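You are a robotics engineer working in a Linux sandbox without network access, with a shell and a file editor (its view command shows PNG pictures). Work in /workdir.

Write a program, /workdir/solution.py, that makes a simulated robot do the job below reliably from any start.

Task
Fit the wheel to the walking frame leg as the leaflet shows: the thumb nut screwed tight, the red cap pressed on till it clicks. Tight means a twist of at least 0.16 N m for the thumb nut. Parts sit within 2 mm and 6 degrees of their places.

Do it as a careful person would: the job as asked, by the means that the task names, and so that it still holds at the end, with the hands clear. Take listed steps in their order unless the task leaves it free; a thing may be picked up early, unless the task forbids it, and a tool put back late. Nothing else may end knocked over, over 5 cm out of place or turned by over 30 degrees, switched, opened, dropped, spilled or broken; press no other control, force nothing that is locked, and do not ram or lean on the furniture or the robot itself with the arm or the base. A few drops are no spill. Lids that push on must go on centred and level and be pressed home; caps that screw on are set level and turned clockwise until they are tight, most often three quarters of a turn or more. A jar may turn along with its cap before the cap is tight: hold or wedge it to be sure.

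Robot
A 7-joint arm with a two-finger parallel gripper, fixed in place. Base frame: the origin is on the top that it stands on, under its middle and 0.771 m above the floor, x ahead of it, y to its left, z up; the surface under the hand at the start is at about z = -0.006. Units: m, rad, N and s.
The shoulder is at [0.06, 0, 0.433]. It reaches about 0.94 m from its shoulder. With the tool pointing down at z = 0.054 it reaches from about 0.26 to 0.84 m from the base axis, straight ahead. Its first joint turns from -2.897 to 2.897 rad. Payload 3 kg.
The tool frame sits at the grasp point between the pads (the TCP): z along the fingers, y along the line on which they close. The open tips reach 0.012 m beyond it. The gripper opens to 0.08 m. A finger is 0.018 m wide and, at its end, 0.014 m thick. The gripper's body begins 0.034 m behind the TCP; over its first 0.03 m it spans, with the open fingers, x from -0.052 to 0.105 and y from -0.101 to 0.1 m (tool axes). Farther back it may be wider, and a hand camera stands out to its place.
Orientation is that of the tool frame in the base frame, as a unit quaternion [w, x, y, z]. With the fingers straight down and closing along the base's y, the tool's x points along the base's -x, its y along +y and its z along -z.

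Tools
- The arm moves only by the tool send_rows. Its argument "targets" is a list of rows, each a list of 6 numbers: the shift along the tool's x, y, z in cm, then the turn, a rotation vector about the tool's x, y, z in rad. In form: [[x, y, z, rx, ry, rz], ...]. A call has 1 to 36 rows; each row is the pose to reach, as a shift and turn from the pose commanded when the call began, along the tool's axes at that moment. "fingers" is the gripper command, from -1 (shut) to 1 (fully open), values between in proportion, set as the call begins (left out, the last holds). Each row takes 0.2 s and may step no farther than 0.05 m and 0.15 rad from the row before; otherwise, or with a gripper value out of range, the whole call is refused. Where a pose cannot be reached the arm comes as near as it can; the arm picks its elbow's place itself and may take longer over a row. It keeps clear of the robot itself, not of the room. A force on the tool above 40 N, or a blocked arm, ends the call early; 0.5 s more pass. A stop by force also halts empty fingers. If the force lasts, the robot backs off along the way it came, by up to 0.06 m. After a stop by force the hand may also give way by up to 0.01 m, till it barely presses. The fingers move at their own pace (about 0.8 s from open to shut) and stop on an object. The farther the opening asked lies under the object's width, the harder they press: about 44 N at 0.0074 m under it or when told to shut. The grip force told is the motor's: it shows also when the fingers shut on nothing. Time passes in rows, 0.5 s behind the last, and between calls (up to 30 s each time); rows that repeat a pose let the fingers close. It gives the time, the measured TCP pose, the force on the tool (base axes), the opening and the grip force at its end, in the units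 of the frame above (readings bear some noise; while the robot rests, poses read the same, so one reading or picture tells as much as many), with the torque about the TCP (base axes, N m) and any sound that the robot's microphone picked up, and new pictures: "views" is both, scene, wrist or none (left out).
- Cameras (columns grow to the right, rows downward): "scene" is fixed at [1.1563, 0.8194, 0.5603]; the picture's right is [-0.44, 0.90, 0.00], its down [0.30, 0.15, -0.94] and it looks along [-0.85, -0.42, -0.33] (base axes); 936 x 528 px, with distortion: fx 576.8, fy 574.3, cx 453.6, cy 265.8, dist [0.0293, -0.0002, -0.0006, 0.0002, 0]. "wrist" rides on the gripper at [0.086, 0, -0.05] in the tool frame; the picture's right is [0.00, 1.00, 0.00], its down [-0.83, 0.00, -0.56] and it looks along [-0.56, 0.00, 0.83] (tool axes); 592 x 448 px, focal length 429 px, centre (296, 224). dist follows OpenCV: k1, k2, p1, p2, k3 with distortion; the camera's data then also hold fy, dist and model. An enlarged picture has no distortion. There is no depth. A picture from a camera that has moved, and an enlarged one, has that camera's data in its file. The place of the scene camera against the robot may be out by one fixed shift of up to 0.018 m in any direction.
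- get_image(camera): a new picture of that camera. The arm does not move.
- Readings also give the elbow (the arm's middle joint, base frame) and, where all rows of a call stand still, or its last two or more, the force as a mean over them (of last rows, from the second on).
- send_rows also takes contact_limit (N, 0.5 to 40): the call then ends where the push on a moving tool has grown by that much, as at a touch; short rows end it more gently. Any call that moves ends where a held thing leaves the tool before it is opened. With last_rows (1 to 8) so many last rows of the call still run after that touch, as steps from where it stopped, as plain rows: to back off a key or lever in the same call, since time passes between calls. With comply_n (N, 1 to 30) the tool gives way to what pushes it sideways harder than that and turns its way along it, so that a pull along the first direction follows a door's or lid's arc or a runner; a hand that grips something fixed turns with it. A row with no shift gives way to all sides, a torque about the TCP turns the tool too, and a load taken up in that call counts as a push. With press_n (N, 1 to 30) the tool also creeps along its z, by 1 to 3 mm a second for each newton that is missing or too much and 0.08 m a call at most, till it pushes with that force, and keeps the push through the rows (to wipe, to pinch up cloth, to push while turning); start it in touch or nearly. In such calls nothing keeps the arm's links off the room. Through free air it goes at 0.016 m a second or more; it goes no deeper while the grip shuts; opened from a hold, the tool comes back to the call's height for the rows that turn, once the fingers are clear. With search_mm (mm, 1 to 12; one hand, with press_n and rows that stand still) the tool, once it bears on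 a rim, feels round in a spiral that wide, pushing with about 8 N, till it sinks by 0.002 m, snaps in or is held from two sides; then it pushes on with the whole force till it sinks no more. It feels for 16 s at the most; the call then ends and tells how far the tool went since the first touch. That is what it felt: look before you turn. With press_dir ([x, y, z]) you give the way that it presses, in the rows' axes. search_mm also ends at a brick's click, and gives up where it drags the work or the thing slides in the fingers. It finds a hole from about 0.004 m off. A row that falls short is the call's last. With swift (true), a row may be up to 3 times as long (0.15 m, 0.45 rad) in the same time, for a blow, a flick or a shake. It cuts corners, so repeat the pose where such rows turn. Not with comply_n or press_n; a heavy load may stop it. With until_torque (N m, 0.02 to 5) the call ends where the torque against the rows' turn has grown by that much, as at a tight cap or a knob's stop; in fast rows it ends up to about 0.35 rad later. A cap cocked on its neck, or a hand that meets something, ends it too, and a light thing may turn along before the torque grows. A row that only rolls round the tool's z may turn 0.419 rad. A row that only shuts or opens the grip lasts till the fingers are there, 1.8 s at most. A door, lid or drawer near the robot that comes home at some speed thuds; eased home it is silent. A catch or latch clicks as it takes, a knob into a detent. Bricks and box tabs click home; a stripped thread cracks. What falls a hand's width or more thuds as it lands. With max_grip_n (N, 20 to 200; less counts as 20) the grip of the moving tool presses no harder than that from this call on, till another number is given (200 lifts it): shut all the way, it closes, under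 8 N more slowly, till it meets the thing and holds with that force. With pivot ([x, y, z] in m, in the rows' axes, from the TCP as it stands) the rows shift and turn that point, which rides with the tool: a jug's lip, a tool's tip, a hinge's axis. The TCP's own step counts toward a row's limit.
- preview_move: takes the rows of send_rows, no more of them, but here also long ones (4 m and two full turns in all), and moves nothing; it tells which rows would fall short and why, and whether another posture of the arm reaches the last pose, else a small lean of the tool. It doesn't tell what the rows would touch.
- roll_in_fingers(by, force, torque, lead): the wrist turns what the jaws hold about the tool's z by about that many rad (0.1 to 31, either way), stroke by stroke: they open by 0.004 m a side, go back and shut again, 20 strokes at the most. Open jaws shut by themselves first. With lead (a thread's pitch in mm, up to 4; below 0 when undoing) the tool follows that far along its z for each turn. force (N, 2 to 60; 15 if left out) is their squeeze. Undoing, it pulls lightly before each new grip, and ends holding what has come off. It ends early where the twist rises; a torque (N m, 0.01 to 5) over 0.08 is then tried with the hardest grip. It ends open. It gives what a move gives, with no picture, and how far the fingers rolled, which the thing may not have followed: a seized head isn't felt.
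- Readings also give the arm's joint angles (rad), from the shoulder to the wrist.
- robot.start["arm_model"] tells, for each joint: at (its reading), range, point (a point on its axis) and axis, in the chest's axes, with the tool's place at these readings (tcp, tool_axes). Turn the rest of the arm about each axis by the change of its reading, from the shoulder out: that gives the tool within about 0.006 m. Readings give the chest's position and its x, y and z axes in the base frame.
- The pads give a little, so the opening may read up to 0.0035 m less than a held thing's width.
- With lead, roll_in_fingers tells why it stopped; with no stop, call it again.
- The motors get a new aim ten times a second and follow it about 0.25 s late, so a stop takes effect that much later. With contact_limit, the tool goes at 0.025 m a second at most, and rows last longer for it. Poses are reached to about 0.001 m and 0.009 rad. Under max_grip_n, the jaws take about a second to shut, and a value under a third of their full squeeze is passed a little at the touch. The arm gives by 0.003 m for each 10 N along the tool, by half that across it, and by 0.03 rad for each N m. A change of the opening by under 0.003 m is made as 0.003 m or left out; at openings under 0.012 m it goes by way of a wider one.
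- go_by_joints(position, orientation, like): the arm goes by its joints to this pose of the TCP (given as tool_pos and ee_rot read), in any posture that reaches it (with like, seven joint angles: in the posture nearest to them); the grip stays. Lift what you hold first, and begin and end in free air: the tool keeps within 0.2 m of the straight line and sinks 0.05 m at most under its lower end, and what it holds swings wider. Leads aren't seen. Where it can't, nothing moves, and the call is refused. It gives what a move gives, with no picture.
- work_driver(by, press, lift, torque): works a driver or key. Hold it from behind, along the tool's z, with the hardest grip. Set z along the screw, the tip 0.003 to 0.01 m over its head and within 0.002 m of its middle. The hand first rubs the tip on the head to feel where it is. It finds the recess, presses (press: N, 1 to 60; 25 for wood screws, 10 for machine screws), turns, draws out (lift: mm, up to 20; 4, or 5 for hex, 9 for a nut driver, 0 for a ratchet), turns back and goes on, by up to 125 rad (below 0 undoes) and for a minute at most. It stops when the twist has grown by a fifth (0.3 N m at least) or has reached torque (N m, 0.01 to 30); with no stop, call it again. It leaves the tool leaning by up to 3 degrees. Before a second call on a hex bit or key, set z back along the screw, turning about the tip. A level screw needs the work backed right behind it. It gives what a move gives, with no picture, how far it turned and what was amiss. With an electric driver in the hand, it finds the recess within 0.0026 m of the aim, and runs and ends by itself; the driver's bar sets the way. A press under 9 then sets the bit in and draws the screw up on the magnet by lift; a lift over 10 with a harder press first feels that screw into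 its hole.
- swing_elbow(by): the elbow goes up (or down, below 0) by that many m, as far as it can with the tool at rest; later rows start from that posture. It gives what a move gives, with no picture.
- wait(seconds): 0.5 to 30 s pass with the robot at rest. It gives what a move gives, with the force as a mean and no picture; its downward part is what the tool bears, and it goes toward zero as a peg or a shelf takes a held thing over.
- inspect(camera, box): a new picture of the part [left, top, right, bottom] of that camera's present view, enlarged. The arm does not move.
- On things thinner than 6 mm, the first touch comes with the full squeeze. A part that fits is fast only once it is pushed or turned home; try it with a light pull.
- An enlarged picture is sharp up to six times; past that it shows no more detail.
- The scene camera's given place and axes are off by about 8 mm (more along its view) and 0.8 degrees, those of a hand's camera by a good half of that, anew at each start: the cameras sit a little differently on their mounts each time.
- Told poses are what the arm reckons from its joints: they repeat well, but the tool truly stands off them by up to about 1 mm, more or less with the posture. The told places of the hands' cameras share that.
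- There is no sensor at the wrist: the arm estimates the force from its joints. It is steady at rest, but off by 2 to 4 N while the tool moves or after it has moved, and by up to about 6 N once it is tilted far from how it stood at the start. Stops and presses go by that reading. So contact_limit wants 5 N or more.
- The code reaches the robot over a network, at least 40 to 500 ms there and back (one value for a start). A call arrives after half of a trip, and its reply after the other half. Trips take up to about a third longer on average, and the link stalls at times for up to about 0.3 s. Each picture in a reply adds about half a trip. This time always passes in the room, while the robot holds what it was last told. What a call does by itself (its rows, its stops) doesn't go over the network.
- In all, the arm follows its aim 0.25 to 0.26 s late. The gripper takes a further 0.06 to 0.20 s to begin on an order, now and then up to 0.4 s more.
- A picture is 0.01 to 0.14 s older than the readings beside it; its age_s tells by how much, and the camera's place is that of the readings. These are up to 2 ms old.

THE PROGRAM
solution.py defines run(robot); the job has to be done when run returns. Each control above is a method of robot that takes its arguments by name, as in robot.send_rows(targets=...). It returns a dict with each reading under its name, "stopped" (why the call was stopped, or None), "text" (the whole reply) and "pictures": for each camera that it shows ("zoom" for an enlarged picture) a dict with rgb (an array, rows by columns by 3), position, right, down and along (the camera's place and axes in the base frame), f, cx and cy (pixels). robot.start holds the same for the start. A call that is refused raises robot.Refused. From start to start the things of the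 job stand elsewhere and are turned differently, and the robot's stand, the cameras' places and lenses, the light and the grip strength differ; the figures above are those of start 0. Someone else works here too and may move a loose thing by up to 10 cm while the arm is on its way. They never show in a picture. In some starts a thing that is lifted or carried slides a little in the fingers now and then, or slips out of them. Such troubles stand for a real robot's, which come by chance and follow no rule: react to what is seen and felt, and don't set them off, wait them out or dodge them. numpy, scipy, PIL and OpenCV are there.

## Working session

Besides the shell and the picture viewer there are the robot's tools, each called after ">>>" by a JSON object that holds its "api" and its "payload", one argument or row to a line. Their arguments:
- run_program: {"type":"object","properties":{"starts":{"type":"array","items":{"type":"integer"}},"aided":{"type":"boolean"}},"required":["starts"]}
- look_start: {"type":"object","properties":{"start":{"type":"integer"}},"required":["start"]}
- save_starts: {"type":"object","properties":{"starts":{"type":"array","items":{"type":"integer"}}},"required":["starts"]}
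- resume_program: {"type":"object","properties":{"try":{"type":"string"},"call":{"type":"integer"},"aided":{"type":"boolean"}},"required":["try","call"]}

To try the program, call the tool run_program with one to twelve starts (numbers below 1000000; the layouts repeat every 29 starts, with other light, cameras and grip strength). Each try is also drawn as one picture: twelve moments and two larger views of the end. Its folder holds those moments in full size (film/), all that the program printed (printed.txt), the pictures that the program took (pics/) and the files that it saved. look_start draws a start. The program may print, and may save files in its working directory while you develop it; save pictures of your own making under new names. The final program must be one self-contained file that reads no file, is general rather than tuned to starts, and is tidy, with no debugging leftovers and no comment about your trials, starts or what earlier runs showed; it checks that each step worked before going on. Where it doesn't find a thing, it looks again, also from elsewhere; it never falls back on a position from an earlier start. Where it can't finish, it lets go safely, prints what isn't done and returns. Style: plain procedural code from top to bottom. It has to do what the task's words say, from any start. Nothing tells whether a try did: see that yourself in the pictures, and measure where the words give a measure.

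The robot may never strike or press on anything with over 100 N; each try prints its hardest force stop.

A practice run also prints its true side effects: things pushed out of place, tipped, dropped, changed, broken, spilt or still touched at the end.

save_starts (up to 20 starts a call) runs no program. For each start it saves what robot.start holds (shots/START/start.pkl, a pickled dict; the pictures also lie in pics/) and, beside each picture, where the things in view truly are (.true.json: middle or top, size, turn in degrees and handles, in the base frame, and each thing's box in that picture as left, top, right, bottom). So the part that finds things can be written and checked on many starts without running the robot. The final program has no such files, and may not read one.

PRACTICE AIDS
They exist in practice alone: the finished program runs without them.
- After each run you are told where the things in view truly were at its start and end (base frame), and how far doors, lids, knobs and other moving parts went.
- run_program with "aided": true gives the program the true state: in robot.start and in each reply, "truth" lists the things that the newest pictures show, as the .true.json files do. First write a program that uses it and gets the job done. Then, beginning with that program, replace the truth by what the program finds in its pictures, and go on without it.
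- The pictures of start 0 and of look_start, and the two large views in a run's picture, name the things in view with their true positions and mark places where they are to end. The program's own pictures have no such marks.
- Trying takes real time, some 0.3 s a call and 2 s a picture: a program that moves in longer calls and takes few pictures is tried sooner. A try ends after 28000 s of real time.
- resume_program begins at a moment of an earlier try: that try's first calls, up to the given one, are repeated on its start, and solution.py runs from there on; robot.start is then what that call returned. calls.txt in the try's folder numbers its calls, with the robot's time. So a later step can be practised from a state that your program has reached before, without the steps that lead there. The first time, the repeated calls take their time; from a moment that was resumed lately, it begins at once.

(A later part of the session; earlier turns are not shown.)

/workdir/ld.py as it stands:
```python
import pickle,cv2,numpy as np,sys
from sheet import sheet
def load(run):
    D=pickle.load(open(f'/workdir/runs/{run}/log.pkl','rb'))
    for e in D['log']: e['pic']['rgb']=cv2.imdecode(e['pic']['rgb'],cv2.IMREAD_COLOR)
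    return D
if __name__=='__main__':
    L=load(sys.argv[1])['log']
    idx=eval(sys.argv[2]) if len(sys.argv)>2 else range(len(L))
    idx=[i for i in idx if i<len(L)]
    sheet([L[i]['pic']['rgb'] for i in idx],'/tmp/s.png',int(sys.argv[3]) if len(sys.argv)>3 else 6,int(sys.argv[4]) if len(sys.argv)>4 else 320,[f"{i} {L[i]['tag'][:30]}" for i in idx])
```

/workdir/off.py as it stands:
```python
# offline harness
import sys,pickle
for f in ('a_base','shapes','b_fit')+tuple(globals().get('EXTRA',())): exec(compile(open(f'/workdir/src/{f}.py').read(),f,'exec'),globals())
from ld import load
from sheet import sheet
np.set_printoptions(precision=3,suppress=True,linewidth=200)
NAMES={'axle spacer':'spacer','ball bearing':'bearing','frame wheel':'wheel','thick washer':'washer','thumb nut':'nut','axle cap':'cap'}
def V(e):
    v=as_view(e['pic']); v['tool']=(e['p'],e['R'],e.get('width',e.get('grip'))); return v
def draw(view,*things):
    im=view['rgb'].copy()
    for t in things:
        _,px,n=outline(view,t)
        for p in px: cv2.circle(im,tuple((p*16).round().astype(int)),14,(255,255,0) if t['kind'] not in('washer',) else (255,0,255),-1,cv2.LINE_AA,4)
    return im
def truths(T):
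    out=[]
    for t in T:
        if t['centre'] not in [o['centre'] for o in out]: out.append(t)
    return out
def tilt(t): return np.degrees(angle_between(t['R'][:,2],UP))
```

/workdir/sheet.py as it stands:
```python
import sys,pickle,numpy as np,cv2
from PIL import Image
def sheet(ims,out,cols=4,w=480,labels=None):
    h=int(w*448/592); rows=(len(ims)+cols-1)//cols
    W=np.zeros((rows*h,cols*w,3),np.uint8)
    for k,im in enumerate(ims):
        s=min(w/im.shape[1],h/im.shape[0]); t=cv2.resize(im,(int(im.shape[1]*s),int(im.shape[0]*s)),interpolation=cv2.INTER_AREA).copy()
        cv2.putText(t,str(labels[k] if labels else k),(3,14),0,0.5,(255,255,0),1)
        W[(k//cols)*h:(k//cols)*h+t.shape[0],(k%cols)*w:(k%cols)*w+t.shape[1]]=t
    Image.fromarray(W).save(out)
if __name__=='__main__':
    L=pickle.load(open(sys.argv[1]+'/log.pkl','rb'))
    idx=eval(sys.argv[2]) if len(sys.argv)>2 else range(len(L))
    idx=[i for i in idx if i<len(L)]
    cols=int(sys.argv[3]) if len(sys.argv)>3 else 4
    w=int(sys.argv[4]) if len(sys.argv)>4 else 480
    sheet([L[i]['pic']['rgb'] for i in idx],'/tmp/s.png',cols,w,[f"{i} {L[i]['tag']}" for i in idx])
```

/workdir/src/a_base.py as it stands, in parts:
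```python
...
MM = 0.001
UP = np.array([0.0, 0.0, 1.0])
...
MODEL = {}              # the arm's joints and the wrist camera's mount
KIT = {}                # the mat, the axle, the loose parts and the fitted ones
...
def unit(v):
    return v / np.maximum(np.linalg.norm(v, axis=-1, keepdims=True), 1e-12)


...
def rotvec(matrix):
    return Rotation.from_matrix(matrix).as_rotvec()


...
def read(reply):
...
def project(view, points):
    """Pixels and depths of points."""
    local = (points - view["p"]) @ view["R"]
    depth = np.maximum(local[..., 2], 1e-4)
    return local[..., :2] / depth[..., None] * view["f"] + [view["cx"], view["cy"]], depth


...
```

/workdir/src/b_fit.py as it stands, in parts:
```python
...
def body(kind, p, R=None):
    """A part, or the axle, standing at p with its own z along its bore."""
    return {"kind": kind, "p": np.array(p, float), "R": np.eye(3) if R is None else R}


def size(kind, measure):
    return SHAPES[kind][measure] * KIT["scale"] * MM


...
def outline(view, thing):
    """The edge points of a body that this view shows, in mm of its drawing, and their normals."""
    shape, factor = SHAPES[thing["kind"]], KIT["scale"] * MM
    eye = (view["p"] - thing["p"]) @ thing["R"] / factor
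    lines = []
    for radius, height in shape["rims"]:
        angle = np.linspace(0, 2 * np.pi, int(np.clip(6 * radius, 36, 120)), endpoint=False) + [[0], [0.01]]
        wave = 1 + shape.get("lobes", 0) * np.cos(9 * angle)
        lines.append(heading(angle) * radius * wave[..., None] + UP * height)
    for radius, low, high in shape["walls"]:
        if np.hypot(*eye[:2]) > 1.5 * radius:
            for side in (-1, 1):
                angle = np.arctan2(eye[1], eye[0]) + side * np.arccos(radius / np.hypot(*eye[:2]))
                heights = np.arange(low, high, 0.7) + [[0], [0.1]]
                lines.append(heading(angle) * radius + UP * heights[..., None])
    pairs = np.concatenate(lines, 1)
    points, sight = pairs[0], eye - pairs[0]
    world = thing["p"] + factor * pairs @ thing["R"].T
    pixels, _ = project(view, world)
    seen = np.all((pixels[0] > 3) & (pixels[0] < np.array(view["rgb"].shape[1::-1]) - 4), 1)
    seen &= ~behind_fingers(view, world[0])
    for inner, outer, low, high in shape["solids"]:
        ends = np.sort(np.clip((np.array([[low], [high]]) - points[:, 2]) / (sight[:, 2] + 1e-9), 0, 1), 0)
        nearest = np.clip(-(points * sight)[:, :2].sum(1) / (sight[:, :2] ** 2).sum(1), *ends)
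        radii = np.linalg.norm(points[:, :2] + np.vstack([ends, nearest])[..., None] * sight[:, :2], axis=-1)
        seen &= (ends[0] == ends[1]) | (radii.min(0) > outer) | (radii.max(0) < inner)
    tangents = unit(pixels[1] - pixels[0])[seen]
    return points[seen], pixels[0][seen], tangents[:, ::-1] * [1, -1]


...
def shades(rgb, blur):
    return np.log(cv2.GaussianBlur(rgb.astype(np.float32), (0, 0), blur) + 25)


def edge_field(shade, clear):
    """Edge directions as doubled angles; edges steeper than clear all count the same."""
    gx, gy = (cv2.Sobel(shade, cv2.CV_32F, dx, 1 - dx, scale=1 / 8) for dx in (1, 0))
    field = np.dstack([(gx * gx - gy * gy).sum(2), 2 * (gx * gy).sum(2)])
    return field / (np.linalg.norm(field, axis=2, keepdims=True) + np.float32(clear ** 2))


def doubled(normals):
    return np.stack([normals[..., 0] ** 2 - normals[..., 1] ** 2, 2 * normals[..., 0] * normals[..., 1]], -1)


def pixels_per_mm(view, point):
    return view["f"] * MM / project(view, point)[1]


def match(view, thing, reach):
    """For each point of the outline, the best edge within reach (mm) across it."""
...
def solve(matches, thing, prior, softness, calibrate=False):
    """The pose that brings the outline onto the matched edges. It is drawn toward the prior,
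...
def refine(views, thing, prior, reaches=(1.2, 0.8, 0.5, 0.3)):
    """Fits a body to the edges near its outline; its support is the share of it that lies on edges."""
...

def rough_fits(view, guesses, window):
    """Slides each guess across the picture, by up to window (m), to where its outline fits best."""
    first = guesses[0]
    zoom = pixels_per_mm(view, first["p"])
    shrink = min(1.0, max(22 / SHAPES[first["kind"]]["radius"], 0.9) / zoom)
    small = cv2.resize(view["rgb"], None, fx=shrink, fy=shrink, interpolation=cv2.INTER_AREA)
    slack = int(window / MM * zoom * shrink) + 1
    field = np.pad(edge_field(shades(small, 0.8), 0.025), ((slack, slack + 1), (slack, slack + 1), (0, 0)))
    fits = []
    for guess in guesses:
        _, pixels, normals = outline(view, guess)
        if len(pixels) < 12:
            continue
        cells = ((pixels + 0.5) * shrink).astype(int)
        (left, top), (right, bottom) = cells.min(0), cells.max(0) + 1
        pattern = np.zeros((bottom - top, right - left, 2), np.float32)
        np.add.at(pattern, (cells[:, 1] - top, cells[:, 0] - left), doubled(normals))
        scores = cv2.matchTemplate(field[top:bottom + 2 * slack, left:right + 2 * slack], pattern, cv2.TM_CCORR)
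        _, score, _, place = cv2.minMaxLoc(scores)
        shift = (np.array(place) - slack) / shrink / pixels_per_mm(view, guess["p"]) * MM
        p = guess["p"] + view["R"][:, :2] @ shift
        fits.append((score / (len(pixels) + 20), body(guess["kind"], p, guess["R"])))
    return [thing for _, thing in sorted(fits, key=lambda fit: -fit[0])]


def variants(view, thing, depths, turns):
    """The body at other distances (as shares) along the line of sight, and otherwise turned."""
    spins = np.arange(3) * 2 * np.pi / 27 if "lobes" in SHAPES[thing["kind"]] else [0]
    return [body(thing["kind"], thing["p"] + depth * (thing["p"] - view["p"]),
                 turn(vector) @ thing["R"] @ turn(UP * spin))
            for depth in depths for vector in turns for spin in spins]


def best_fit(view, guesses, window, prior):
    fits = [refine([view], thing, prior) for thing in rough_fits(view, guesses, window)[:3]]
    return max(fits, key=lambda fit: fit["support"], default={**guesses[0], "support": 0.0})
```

View /tmp/s.png

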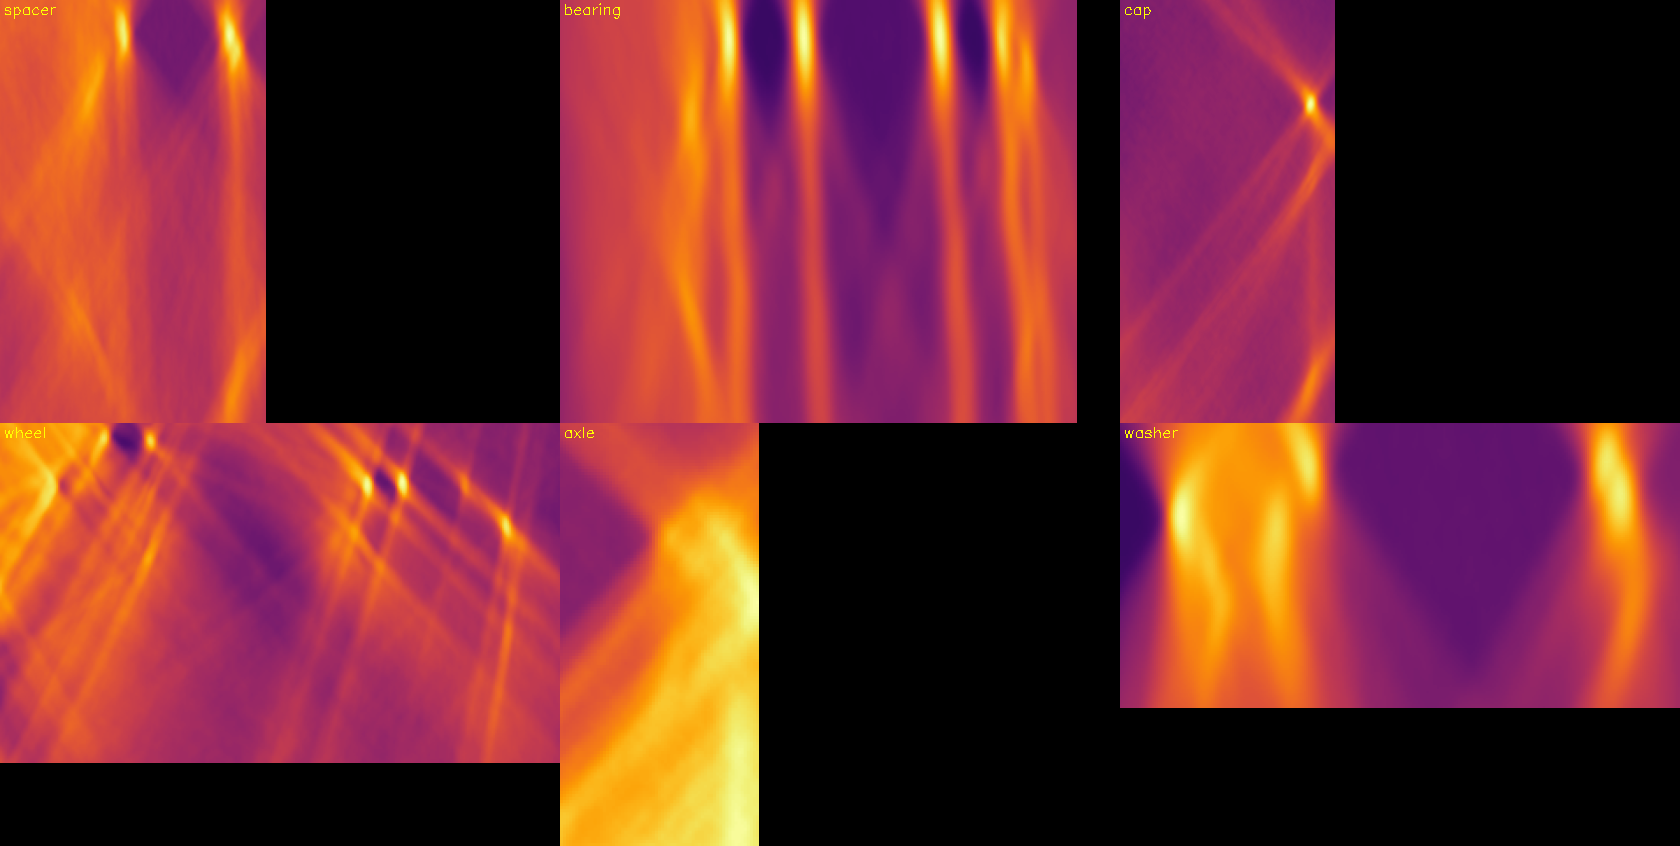

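```bash
cd /workdir && cat > src/shapes.py <<'E'

# The kit's proportions, in mm about the middle of each part and about the tip of the axle.
# Rims are (radius, height), walls (radius, low, high) and solids (inner, outer, low, high).
SHAPES = {
    "spacer": {"radius": 9.62, "height": 11.46,
               "rims": [(9.3, 5.73), (5.95, 5.73), (9.62, 5.3), (9.62, -5.4)],
               "walls": [(9.62, -4.5, 4.5)], "solids": [(6.2, 9.2, -5.2, 5.2)]},
    "bearing": {"radius": 12.39, "height": 7.72,
                "rims": [(11.85, 3.86), (10.45, 3.86), (7.45, 3.86), (5.77, 3.86), (12.39, 3.25), (12.39, -3.25)],
                "walls": [(12.39, -2.5, 2.5)], "solids": [(6.1, 11.9, -3.0, 3.1)]},
    "wheel": {"radius": 59.7, "height": 34.35,
              "rims": [(19.0, 17.17), (13.8, 17.17), (47.7, 12.4), (43.7, 12.4), (59.7, 7.3), (59.7, -7.3)],
              "walls": [], "solids": [(14.3, 18.7, -16.8, 16.8), (44.0, 54.0, -12.1, 12.1), (0, 59.0, -7.0, 7.0)]},
    "washer": {"radius": 11.44, "height": 3.99,
               "rims": [(11.1, 2.0), (5.55, 2.0), (11.44, 1.6), (11.44, -1.6)],
               "walls": [], "solids": [(5.9, 11.0, -1.5, 1.4)]},
    "nut": {"radius": 16.25, "height": 15.4, "lobes": 0.04,
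            "rims": [(15.6, 7.7), (5.2, 7.7), (15.6, -7.4)],
            "walls": [], "solids": [(5.6, 14.8, -7.2, 7.3)]},
    "cap": {"radius": 9.62, "height": 14.46,
            "rims": [(9.62, 4.3), (9.62, -7.0)],
            "walls": [(9.62, -6.0, 3.5)], "solids": [(0, 9.4, -6.8, 4.0)]},
    "axle": {"radius": 4.4, "height": 108.0,
             "rims": [(3.6, 0.0)],
             "walls": [(4.4, -22.0, -2.5)], "solids": []},
}
E
cat > t_rims.py <<'E'
exec(open('off.py').read())
R=pickle.load(open('/tmp/R.pkl','rb'))
for kind,items in R.items():
    S=SHAPES[kind]
    for it in range(3):
        rows={i:[] for i in range(len(S['rims'])+len(S['walls']))}; dep=[]; sup=[]
        for vs,j,sc in items:
            KIT['scale']=sc
            for v in vs:
                f=best_fit(v,[j],0.003,(j,np.array([.005,.005,0.005 if kind!='axle' else 1e-4]),0.02)); dep.append((f['p']-j['p'])@v['R'][:,2]*1000); sup.append(f['support'])
                m=match(v,f,0.35 if kind!='wheel' else 1.0); P=m['points']; pr=lambda P:project(v,f['p']+sc*MM*P@f['R'].T)[0]
                z=pixels_per_mm(v,f['p']); rad=unit(P*[1,1,0]); e=((m['edges']-pr(P))*m['normals']).sum(1)/z
                J=np.stack([((pr(P+d*0.1)-pr(P))*m['normals']).sum(1)*10/z for d in (rad,UP)],1)
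                w=m['weight']*z*np.sqrt(len(P))/np.sqrt(1+(e/0.12)**2)
                used=np.zeros(len(P),bool)
                for i,(r,h) in enumerate(S['rims']):
                    k=(np.abs(P[:,2]-h)<1e-6)&(np.abs(np.hypot(P[:,0],P[:,1])-r)<=r*S.get('lobes',0)+1e-3); used|=k; rows[i].append(np.c_[J[k],e[k]]*w[k,None])
                if S['walls']: rows[len(S['rims'])].append(np.c_[J[~used],e[~used]]*w[~used,None])
        for i,A in rows.items():
            A=np.vstack(A); d=np.linalg.solve(A[:,:2].T@A[:,:2]+np.eye(2)*3,A[:,:2].T@A[:,2])
            if i<len(S['rims']): S['rims'][i]=tuple(np.round(np.array(S['rims'][i])+d,2).tolist())
            else: S['walls'][0]=(round(float(S['walls'][0][0]+d[0]),2),)+S['walls'][0][1:]
    print(kind,S['rims'],S['walls'],'depth',np.round(dep,1),'sup',np.round(sup,2))
ims=[]
for vs,j,sc in R['axle']:
    KIT['scale']=sc
    for v in vs: ims.append(draw(v,best_fit(v,[j],0.003,(j,np.array([.005,.005,1e-4]),0.02)))[:330,150:480])
sheet(ims,'/tmp/s.png',4,440)
E
python3 t_cal.py | grep fix; python3 t_prof.py >/dev/null; python3 t_rims.py
```

```text
  fix [-3.294 -0.299 -0.074 -2.499 -2.969  1.297] scale 0.9927 0.99 err [0.644 0.297 0.178] tilt 0.11043871932896622 0.53
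  fix [-0.663 -3.254 -5.689  6.264 -3.756 -5.186] scale 0.9749 0.97 err [ 0.788 -0.782 -0.004] tilt 0.17911566864148218 0.5
  fix [-0.498  7.193 -3.744 12.626 -4.902 -2.536] scale 0.9736 0.9733333333333333 err [-0.686 -0.408 -0.318] tilt 0.15099703661845926 0.53
  fix [-3.102  0.922 -8.338 -0.039  0.515  6.049] scale 1.0328 1.0333333333333334 err [ 0.303  0.337 -0.268] tilt 0.14849664727953482 0.49Traceback (most recent call last):
  File "/workdir/t_rims.py", line 10, in <module>
    f=best_fit(v,[j],0.003,(j,np.array([.005,.005,0.005 if kind!='axle' else 1e-4]),0.02)); dep.append((f['p']-j['p'])@v['R'][:,2]*1000); sup.append(f['support'])
  File "b_fit", line 182, in best_fit
  File "b_fit", line 143, in refine
  File "b_fit", line 133, in solve
    return func(*args, **kwargs)
    vector_fun = VectorFunction(
        fun_wrapped,
    ...<6 lines>...
        workers=workers
    )
    self._update_fun()
    ~~~~~~~~~~~~~~~~^^
    self.f = self.fun_wrapped(xp_copy(self.x))
             ~~~~~~~~~~~~~~~~^^^^^^^^^^^^^^^^^
    return np.atleast_1d(self.fun(x))
                         ~~~~~~~~^^^
    return self.f(x, *self.args, **self.kwargs)
           ~~~~~~^^^^^^^^^^^^^^^^^^^^^^^^^^^^^^
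  File "b_fit", line 118, in residuals
  File "b_fit", line 114, in unpack
KeyError: 'fix'
```

View /tmp/s.png

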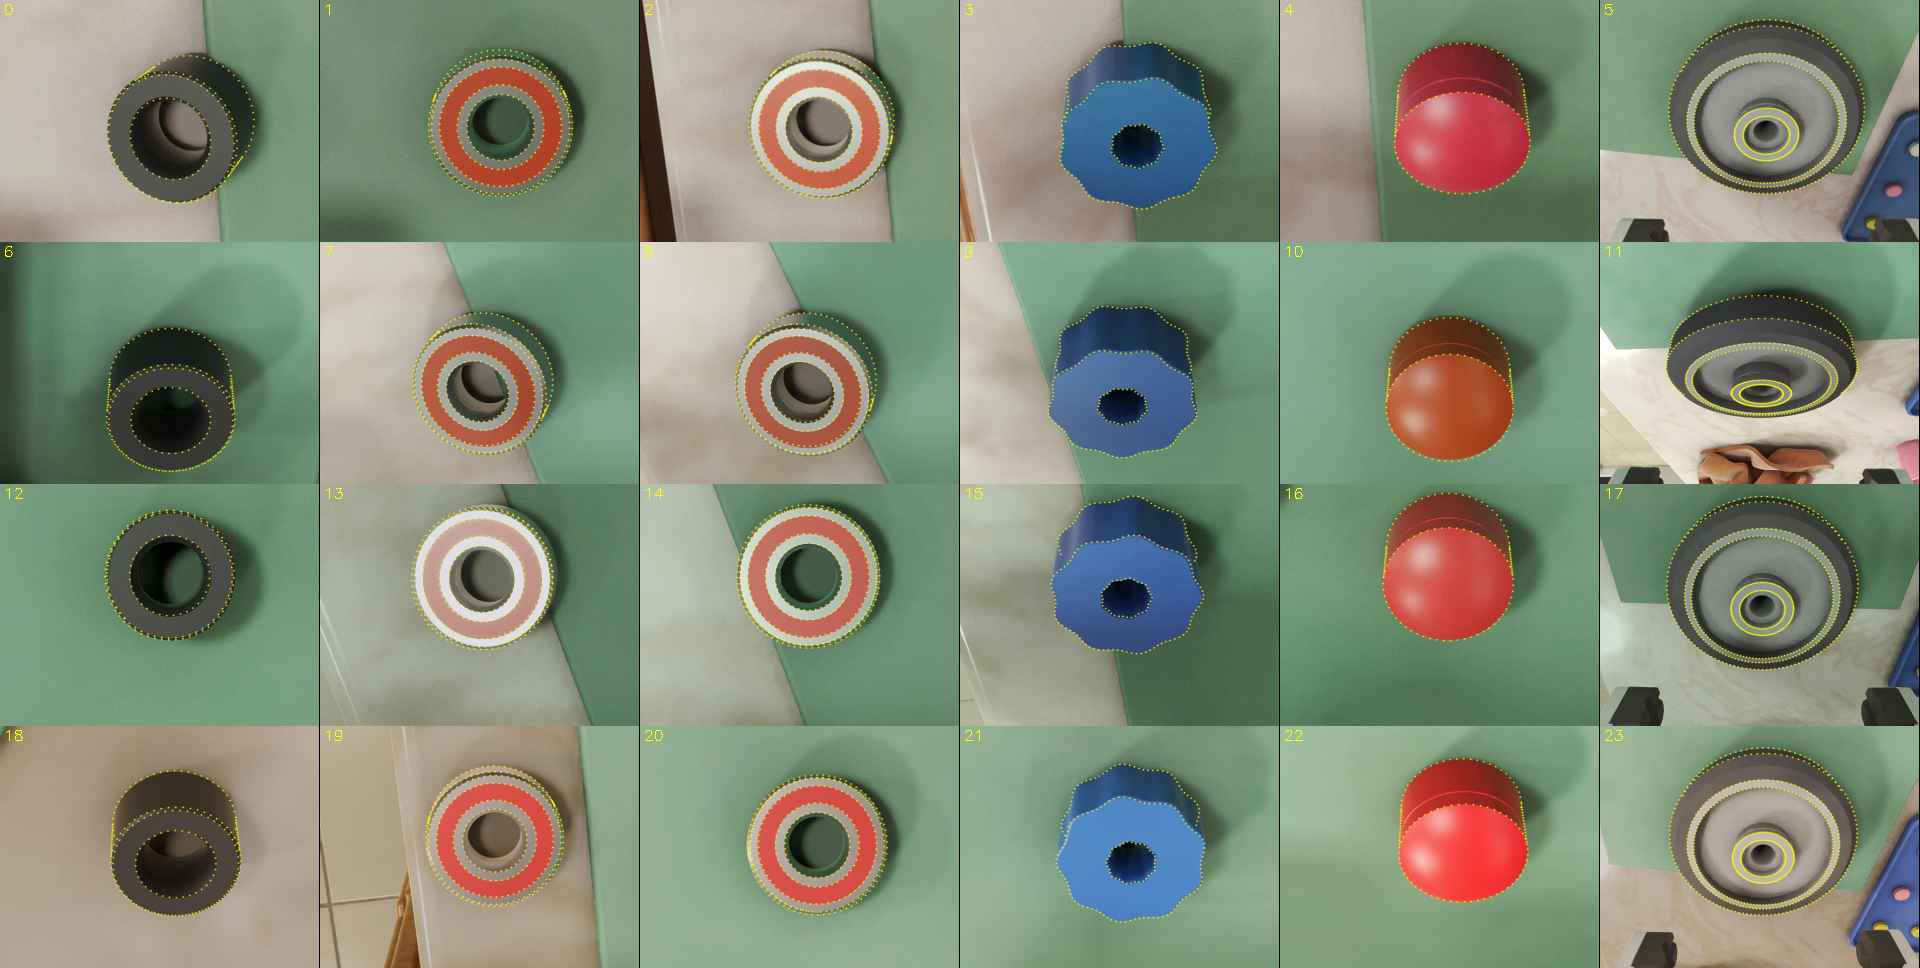

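```bash
cd /workdir && sed -i "s/^            for v in vs:$/            for v in vs:/; s/^        for vs,j,sc in items:$/        for ii,(vs,j,sc) in enumerate(items):/; s/^            KIT\['scale'\]=sc$/            KIT['scale']=sc; setfix(vs[0])/; s/^    KIT\['scale'\]=sc$/    KIT['scale']=sc; setfix(vs[0])/" t_rims.py && cat >> off.py <<'E'
def setfix(v):
    p,R=v['told']; MODEL['fix']=np.r_[R.T@(v['p']-p),rotvec(R.T@v['R'])]
E
python3 t_rims.py
```

```text
spacer [(9.28, 5.81), (6.0, 5.73), (9.63, 5.25), (9.63, -5.43)] [(9.54, -4.5, 4.5)] depth [-0.1  0.4  0.7  0.5  0.4  0.5  1.   0.9] sup [0.84 0.88 0.82 0.85 0.88 0.89 0.83 0.82]
bearing [(11.86, 3.76), (10.45, 3.93), (7.44, 3.9), (5.73, 3.85), (12.41, 3.29), (12.36, -3.5)] [(12.37, -2.5, 2.5)] depth [-0.4 -0.3 -0.4 -0.4 -0.4 -0.6  3.  -0.4  0.2 -0.5 -0.2 -0.3 -0.2  0.1 -0.  -0.1] sup [0.82 0.74 0.87 0.86 0.83 0.85 0.26 0.86 0.73 0.78 0.89 0.88 0.8  0.3  0.87 0.86]
nut [(15.63, 7.55), (5.28, 8.02), (15.62, -7.27)] [] depth [ 0.1 -0.  -0.  -0.2  0.1  0.2 -0.8 -0.5] sup [0.76 0.78 0.76 0.8  0.82 0.79 0.78 0.77]
cap [(9.62, 4.29), (9.64, -6.92)] [(9.63, -6.0, 3.5)] depth [0.3 1.  0.8 0.8 0.4 0.5 0.5 0.5] sup [0.85 0.84 0.88 0.87 0.87 0.88 0.87 0.86]
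wheel [(19.07, 17.41), (13.7, 17.78), (47.86, 12.25), (43.73, 12.03), (59.67, 7.18), (59.6, -6.49)] [] depth [-0.1  0.   0.  -0.1  0.1  0.1  0.   0.1] sup [0.86 0.86 0.82 0.78 0.88 0.87 0.85 0.85]
axle [(3.66, 0.02)] [(4.47, -22.0, -2.5)] depth [-0.  -1.   0.5 -0.  -1.2 -3.7 -0.  -1.4  0.5  0.  -0.  -0.2] sup [0.79 0.8  0.4  0.79 0.73 0.77 0.87 0.82 0.34 0.52 0.61 0.55]
washer [(11.15, 2.08), (5.52, 2.04), (11.43, 1.45), (11.41, -1.51)] [] depth [ 0.1 -0.4 -0.7 -0.2 -0.  -1.3 -0.6 -1.3 -1.2 -0.5 -0.2 -1.   0.4  0.3 -0.6 -0.2  0.3 -0.  -0.   0.1  0.5  0.2  0.2 -0.2] sup [0.82 0.83 0.66 0.83 0.85 0.68 0.87 0.79 0.72 0.87 0.85 0.66 0.83 0.85 0.75 0.84 0.85 0.7  0.83 0.8  0.63 0.84 0.86 0.69]
```

View /tmp/s.png

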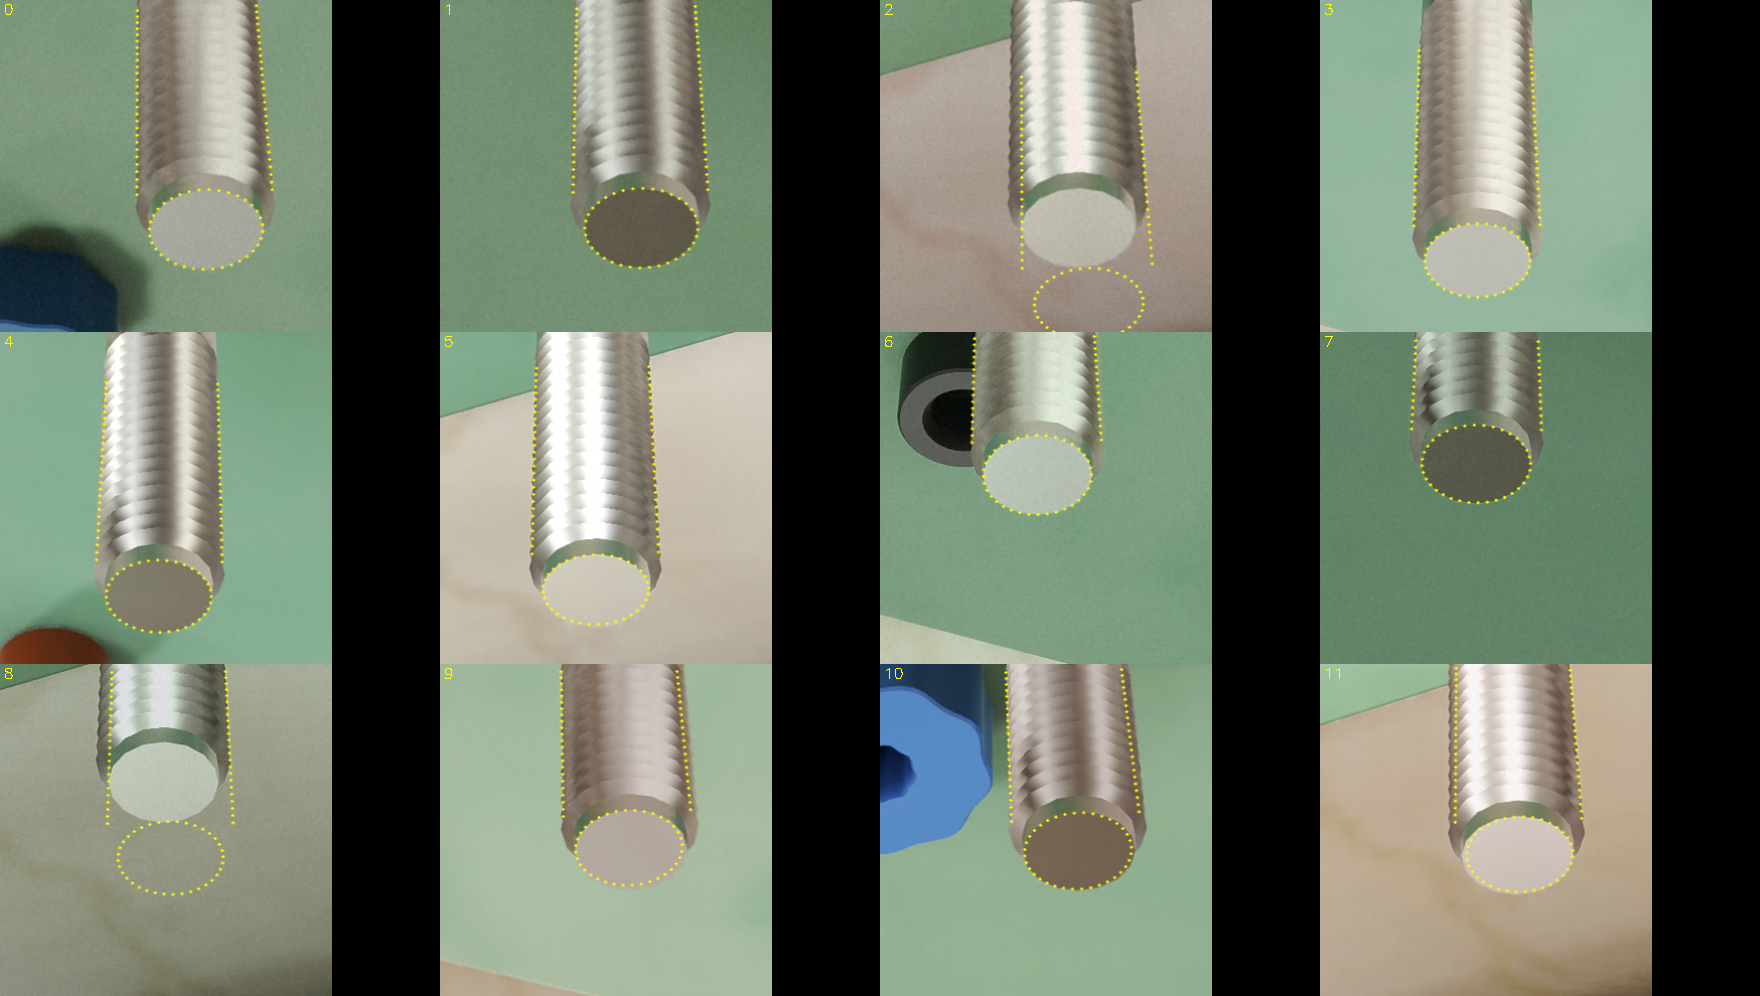

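```bash
cd /workdir && cat > src/shapes.py <<'E'

# The kit's proportions, in mm about the middle of each part and about the tip of the axle.
# Rims are (radius, height), walls (radius, low, high) and solids (inner, outer, low, high).
SHAPES = {
    "spacer": {"radius": 9.62, "height": 11.46,
               "rims": [(9.26, 5.73), (5.97, 5.73), (9.6, 5.25), (9.6, -5.4)],
               "walls": [(9.55, -4.5, 4.5)], "solids": [(6.2, 9.2, -5.2, 5.1)]},
    "bearing": {"radius": 12.39, "height": 7.72,
                "rims": [(11.87, 3.8), (10.47, 3.9), (7.45, 3.9), (5.74, 3.85), (12.41, 3.3), (12.38, -3.4)],
                "walls": [(12.39, -2.5, 2.5)], "solids": [(6.1, 12.2, -3.2, 3.1)]},
    "wheel": {"radius": 59.7, "height": 34.35,
              "rims": [(19.05, 17.2), (13.7, 17.4), (47.85, 12.1), (43.75, 12.0), (59.65, 7.0), (59.6, -6.7)],
              "walls": [], "solids": [(14.3, 18.7, -16.8, 16.8), (44.0, 54.0, -11.7, 11.7), (0, 59.0, -6.4, 6.7)]},
    "washer": {"radius": 11.44, "height": 3.99,
               "rims": [(11.15, 2.0), (5.52, 2.0), (11.43, 1.5), (11.42, -1.55)],
               "walls": [], "solids": [(5.9, 11.2, -1.4, 1.35)]},
    "nut": {"radius": 16.25, "height": 15.4, "lobes": 0.04,
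            "rims": [(15.62, 7.5), (5.28, 7.85), (15.62, -7.3)],
            "walls": [], "solids": [(5.6, 14.8, -7.1, 7.3)]},
    "cap": {"radius": 9.62, "height": 14.46,
            "rims": [(9.6, 4.3), (9.6, -6.95)],
            "walls": [(9.6, -6.0, 3.5)], "solids": [(0, 9.4, -6.8, 4.0)]},
    "axle": {"radius": 4.5, "height": 108.0,
             "rims": [(3.67, 0.0), (3.67, -1.4)],
             "walls": [(4.5, -16.0, -2.5)], "solids": [(0, 3.6, -1.3, -0.05)]},
}
E
python3 - <<'E'
import re
s=open('/workdir/src/b_fit.py').read()
old=s[s.index('def rough_fits'):s.index('def variants')]
new='''def rough_fits(view, guesses, window):
    """Slides each guess across the picture, by up to window (m), to where its outline fits best."""
    first = guesses[0]
    zoom = pixels_per_mm(view, first["p"])
    shrink = min(1.0, max(22 / SHAPES[first["kind"]]["radius"], 0.9) / zoom)
    small = cv2.resize(view["rgb"], None, fx=shrink, fy=shrink, interpolation=cv2.INTER_AREA)
    slack = int(window / MM * zoom * shrink) + 1
    field = np.pad(edge_field(shades(small, 0.8), 0.025), ((slack, slack + 1), (slack, slack + 1), (0, 0)))
    fits = []
    for guess in guesses:
        _, pixels, normals = outline(view, guess)
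        if len(pixels) < 12:
            continue
        cells = ((pixels + 0.5) * shrink).astype(int)
        (left, top), (right, bottom) = cells.min(0), cells.max(0) + 1
        pattern = np.zeros((bottom - top, right - left, 2), np.float32)
        np.add.at(pattern, (cells[:, 1] - top, cells[:, 0] - left), doubled(normals))
        scores = cv2.matchTemplate(field[top:bottom + 2 * slack, left:right + 2 * slack], pattern, cv2.TM_CCORR)
        for score, place in peaks(scores, 3, 2):
            shift = (place - slack) / shrink / pixels_per_mm(view, guess["p"]) * MM
            fits.append((score / (len(pixels) + 20), {**guess, "p": guess["p"] + view["R"][:, :2] @ shift}))
    return [thing for _, thing in sorted(fits, key=lambda fit: -fit[0])]


'''
s=s.replace(old,new)
s=s.replace('''def rough_fits(''','''def peaks(scores, apart, count):
    """The highest local maxima, as (score, (column, row))."""
    rows, columns = np.nonzero(scores == cv2.dilate(scores, np.ones((2 * apart + 1,) * 2)))
    order = np.argsort(-scores[rows, columns])[:count]
    return [(scores[rows[k], columns[k]], np.array([columns[k], rows[k]])) for k in order]


def rough_fits(''')
s=s[:s.index('def best_fit')]+'''def best_fit(view, guesses, window, prior):
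    """The best supported fit that starts from one of the guesses."""
    expected, place, _ = prior
    fits = []
    for thing in rough_fits(view, guesses, window)[:6]:
        sight = thing["p"] - view["p"]
        pull = sight / place
        farther = pull @ ((expected["p"] - thing["p"]) / place) / (pull @ pull + 0.015 ** -2)
        fits.append(refine([view], {**thing, "p": thing["p"] + farther * sight}, prior))
    return max(fits, key=lambda fit: fit["support"], default={**guesses[0], "support": 0.0})
'''
s=s.replace("int(np.clip(6 * radius, 36, 120))","int(np.clip(6 * radius, 60, 120))")
open('/workdir/src/b_fit.py','w').write(s)
E
python3 t_cal.py | grep fix; time python3 t_prof.py | cut -c1-170; python3 t_rims.py | grep axle
```

```text
  fix [-3.311 -0.292 -0.04  -2.437 -2.871  1.274] scale 0.9923 0.99 err [0.649 0.3   0.199] tilt 0.11234623282032276 0.91
  fix [-0.653 -3.231 -5.682  6.294 -3.793 -5.142] scale 0.9744 0.97 err [ 0.788 -0.787  0.042] tilt 0.12649893706356585 0.91
  fix [-0.575  7.202 -3.774 12.645 -4.572 -2.345] scale 0.9739 0.9733333333333333 err [-0.704 -0.409 -0.277] tilt 0.29199000752023413 0.92
  fix [-3.139  0.922 -8.405 -0.181  0.714  5.842] scale 1.0328 1.0333333333333334 err [ 0.317  0.334 -0.2  ] tilt 0.18206876274446127 0.86
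0 axle spacer 19 | [ 0.558  0.001 -0.087] 18.5 0.85 | [ 0.673  0.336 -0.456] 18.8 0.89 | [ 0.651  0.155 -0.308] 18.3 0.67
0 ball bearing 0 | [-0.046  0.068 -0.232] 0.1 0.84 | [ 0.107  0.065 -0.32 ] 0.3 0.76 | [ 0.052  0.233 -0.739] 1.1 0.76
0 ball bearing 10 | [-0.174 -0.041  0.198] 10.1 0.88 | [-0.009  0.011  0.197] 10.4 0.87 | [-0.048  0.112 -0.214] 10.3 0.87
0 thumb nut 0 | [0.66  0.179 0.449] 0.4 0.76 | [0.734 0.267 0.518] 0.5 0.80 | [0.701 0.255 0.414] 0.5 0.71
0 axle cap 0 | [ 0.53  -0.242  0.037] 0.3 0.85 | [ 0.501  0.456 -0.376] 0.3 0.85 | [ 0.532 -0.189  0.117] 0.5 0.64
0 frame wheel 0 | [-0.275  0.36  -0.646] 0.3 0.86 | [-0.193  0.44  -0.802] 0.3 0.86 | [-0.216  0.42  -0.763] 0.3 0.86
0 axle | [-2.289  0.883  1.888] 0.4 0.77 | [-0.841 -1.215  1.551] 0.6 0.77 | [ 1.724 -2.227  2.542] 0.2 0.83 | [-1.657  0.731  1.307] 2.4 0.14
11 axle spacer 0 | [ 0.429 -0.731  0.409] 0.1 0.83 | [ 0.572 -0.845  0.639] 0.3 0.85 | [ 0.474 -0.765  0.674] 0.6 0.66
11 ball bearing 17 | [-0.043 -0.46   0.318] 17.1 0.84 | [-0.213 -0.247  0.44 ] 17.3 0.86 | [-0.117 -0.451 -0.031] 16.8 0.83
11 ball bearing 14 | [ 0.761 -0.372  0.984] 13.9 0.86 | [ 0.646 -0.175  0.772] 13.9 0.87 | [ 0.673 -0.293  0.549] 13.5 0.70
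11 thumb nut 0 | [-0.083 -0.514  0.614] 0.5 0.81 | [-0.319 -0.658  0.784] 0.6 0.82 | [-0.082 -0.808  0.404] 0.7 0.74
11 axle cap 0 | [ 0.599 -0.07  -0.62 ] 0.5 0.88 | [ 0.931 -0.339 -0.451] 0.4 0.88 | [ 0.613 -0.037 -0.464] 0.7 0.36
11 frame wheel 9 | [ 0.234 -0.847  0.454] 8.5 0.82 | [ 0.154 -0.949  0.732] 8.5 0.79 | [ 0.246 -0.949  0.562] 8.4 0.73
11 axle | [2.257 0.839 1.376] 0.7 0.75 | [-0.076  2.17   1.839] 0.6 0.72 | [-2.493  0.507  2.228] 0.2 0.77 | [1.068 0.107 0.15 ] 2.2 0.27
13 axle spacer 0 | [ 0.984  0.363 -1.122] 7.0 0.90 | [ 0.26   0.306 -1.166] 0.4 0.90 | [ 0.672  0.133 -0.941] 5.3 0.61
13 ball bearing 11 | [ 0.019 -0.154  0.556] 10.5 0.81 | [-0.02  -0.226  0.929] 11.4 0.79 | [-0.001 -0.15   0.611] 11.3 0.78
13 ball bearing 0 | [-0.141  0.186  0.424] 3.5 0.88 | [-0.409  0.235  0.521] 6.3 0.89 | [-0.229  0.184  0.424] 6.1 0.50
13 thumb nut 0 | [ 0.016  0.381 -0.343] 0.4 0.84 | [ 0.056  0.444 -0.484] 0.5 0.81 | [-0.005  0.382 -0.354] 0.4 0.79
13 axle cap 0 | [-0.048 -0.072 -0.137] 0.1 0.87 | [ 0.127  0.021 -0.263] 0.3 0.87 | [ 0.019 -0.059 -0.139] 0.2 0.87
13 frame wheel 0 | [ 0.019  0.083 -0.598] 0.1 0.88 | [-0.046  0.139 -0.718] 0.1 0.87 | [-0.032  0.089 -0.606] 0.1 0.87
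13 axle | [-0.649  0.815  2.2  ] 0.9 0.82 | [-1.868 -0.548  1.976] 0.5 0.81 | [-1.088 -2.934  2.616] 0.5 0.87 | [-0.242 -0.373  0.819] 1.6 0.32
15 axle spacer 0 | [ 0.18   0.747 -0.719] 0.2 0.83 | [ 0.092  0.262 -0.816] 0.1 0.83 | [ 0.145  0.288 -0.159] 2.1 0.55
15 ball bearing 0 | [-0.148 -0.187  0.188] 0.7 0.81 | [-0.148 -0.441  0.124] 0.3 0.76 | [-0.127 -0.302  0.125] 0.3 0.67
15 ball bearing 0 | [-0.436  0.183 -0.143] 3.5 0.87 | [-0.395  0.232 -0.037] 1.9 0.86 | [-0.487  0.212  0.058] 2.8 0.84
15 thumb nut 0 | [-0.378 -0.204  0.093] 0.5 0.80 | [ 0.091 -0.021 -0.032] 0.5 0.79 | [-0.066  0.281 -0.669] 0.6 0.63
15 axle cap 0 | [-0.46   0.854 -0.415] 0.4 0.88 | [-0.619  0.849 -0.457] 0.4 0.86 | [-0.583  0.703 -0.24 ] 0.3 0.87
15 frame wheel 0 | [ 0.294 -0.399 -1.008] 0.1 0.85 | [ 0.271 -0.455 -1.084] 0.2 0.85 | [ 0.288 -0.441 -1.031] 0.2 0.85
15 axle | [-2.253  0.896  2.132] 0.4 0.73 | [-2.166 -1.451  2.41 ] 0.3 0.76 | [ 0.343 -2.058  2.758] 0.4 0.80 | [-1.244  0.563  1.063] 0.2 0.18
axle [(3.77, 0.11), (3.82, -1.32)] [(4.65, -16.0, -2.5)] depth [-0.  -0.4 -1.7 -0.  -0.2 -0.8  0.  -0.3 -0.6  0.  -0.4 -0.8] sup [0.76 0.79 0.83 0.76 0.74 0.71 0.82 0.83 0.85 0.75 0.83 0.81]
real	0m15.302s
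user	0m15.002s
sys	0m0.424s
```

```bash
cd /workdir && python3 - <<'E'
s=open('/workdir/src/shapes.py').read()
s=s[:s.index('    "axle"')]+'''    "axle": {"radius": 4.63, "height": 108.0,
             "rims": [(3.77, 0.0), (3.8, -1.42)],
             "walls": [(4.63, -16.0, -2.5)], "solids": [(0, 3.7, -1.3, -0.05)]},
}
'''
open('/workdir/src/shapes.py','w').write(s)
E
python3 t_prof.py | grep "axle |"
cat > t_hand.py <<'E'
exec(open('off.py').read())
import time
MODEL.update(load('010_start0')['model']); MODEL['fix']=np.zeros(6); KIT['scale']=1.013
A=pickle.load(open('/workdir/runs/005_start1/log.pkl','rb'));B=pickle.load(open('/workdir/runs/008_start1/log.pkl','rb'));C=pickle.load(open('/workdir/runs/009_start1/log.pkl','rb'))
ims=[]
for e,k in ((A[1],'spacer'),(A[2],'spacer'),(A[7],'bearing'),(A[8],'bearing'),(A[13],'wheel'),(B[3],'washer'),(B[5],'nut'),(C[0],'cap')):
    v=V(e); z=0.012-size(k,'height')/2 if k!='wheel' else 0.022
    g=body(k,e['p']+e['R'][:,2]*z); t0=time.time()
    f=best_fit(v,variants(v,g,[-0.06,-0.03,0,0.03,0.06],[e['R'][:,1]*a for a in np.arange(-3,4)*0.15]),0.012,(g,0.01,0.5))
    print(k,e['grip'],(f['p']-e['p'])@e['R']*1000,f['R'][:,2]@e['R'],round(f['support'],2),round(time.time()-t0,2)); ims.append(draw(v,f))
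sheet(ims,'/tmp/s.png',4,480)
E
python3 t_hand.py
```

```text
0 axle | [-0.794  0.473  0.505] 0.2 0.76 | [ 0.016 -0.102  0.265] 0.3 0.81 | [ 0.895 -0.891  1.132] 0.1 0.83 | [ 0.168  0.257 -0.188] 0.2 0.63
11 axle | [1.16  0.178 0.274] 0.4 0.75 | [0.078 0.967 0.787] 0.2 0.77 | [-1.249  0.235  1.171] 0.3 0.78 | [ 0.406 -0.2   -0.404] 0.3 0.58
13 axle | [-0.219 -0.381  0.942] 0.6 0.83 | [-0.502 -0.605  0.611] 0.2 0.82 | [-0.614 -1.819  1.386] 0.2 0.86 | [-0.147 -0.795  0.269] 1.4 0.69
15 axle | [-1.217  0.492  1.162] 0.4 0.75 | [-1.359 -0.544  1.277] 0.4 0.83 | [-0.144 -1.012  1.725] 0.2 0.84 | [-0.699  0.177  0.429] 0.1 0.69
spacer 0.0182 [ 3.229 -1.815  5.816] [-0.001  0.003 -1.   ] 0.75 0.18
spacer 0.0182 [ 3.276 -1.669  5.908] [-0.003  0.    -1.   ] 0.71 0.16
bearing 0.0236 [ 3.504 -1.316  7.912] [ 0.005 -0.    -1.   ] 0.85 0.18
bearing 0.0236 [ 3.47  -1.65   7.945] [ 0.008 -0.002 -1.   ] 0.78 0.2
wheel 0.0376 [ 3.296 -2.094 17.568] [ 0.005  0.008 -1.   ] 0.74 0.22
washer 0.022 [ 0.588 -1.416  9.944] [-0.148  0.007 -0.989] 0.39 0.17
nut 0.0308 [ 3.111 -2.302 12.956] [ 0.052 -0.003 -0.999] 0.84 0.23
cap 0.0186 [ 3.692 -2.033  6.139] [ 0.008  0.008 -1.   ] 0.74 0.15
```

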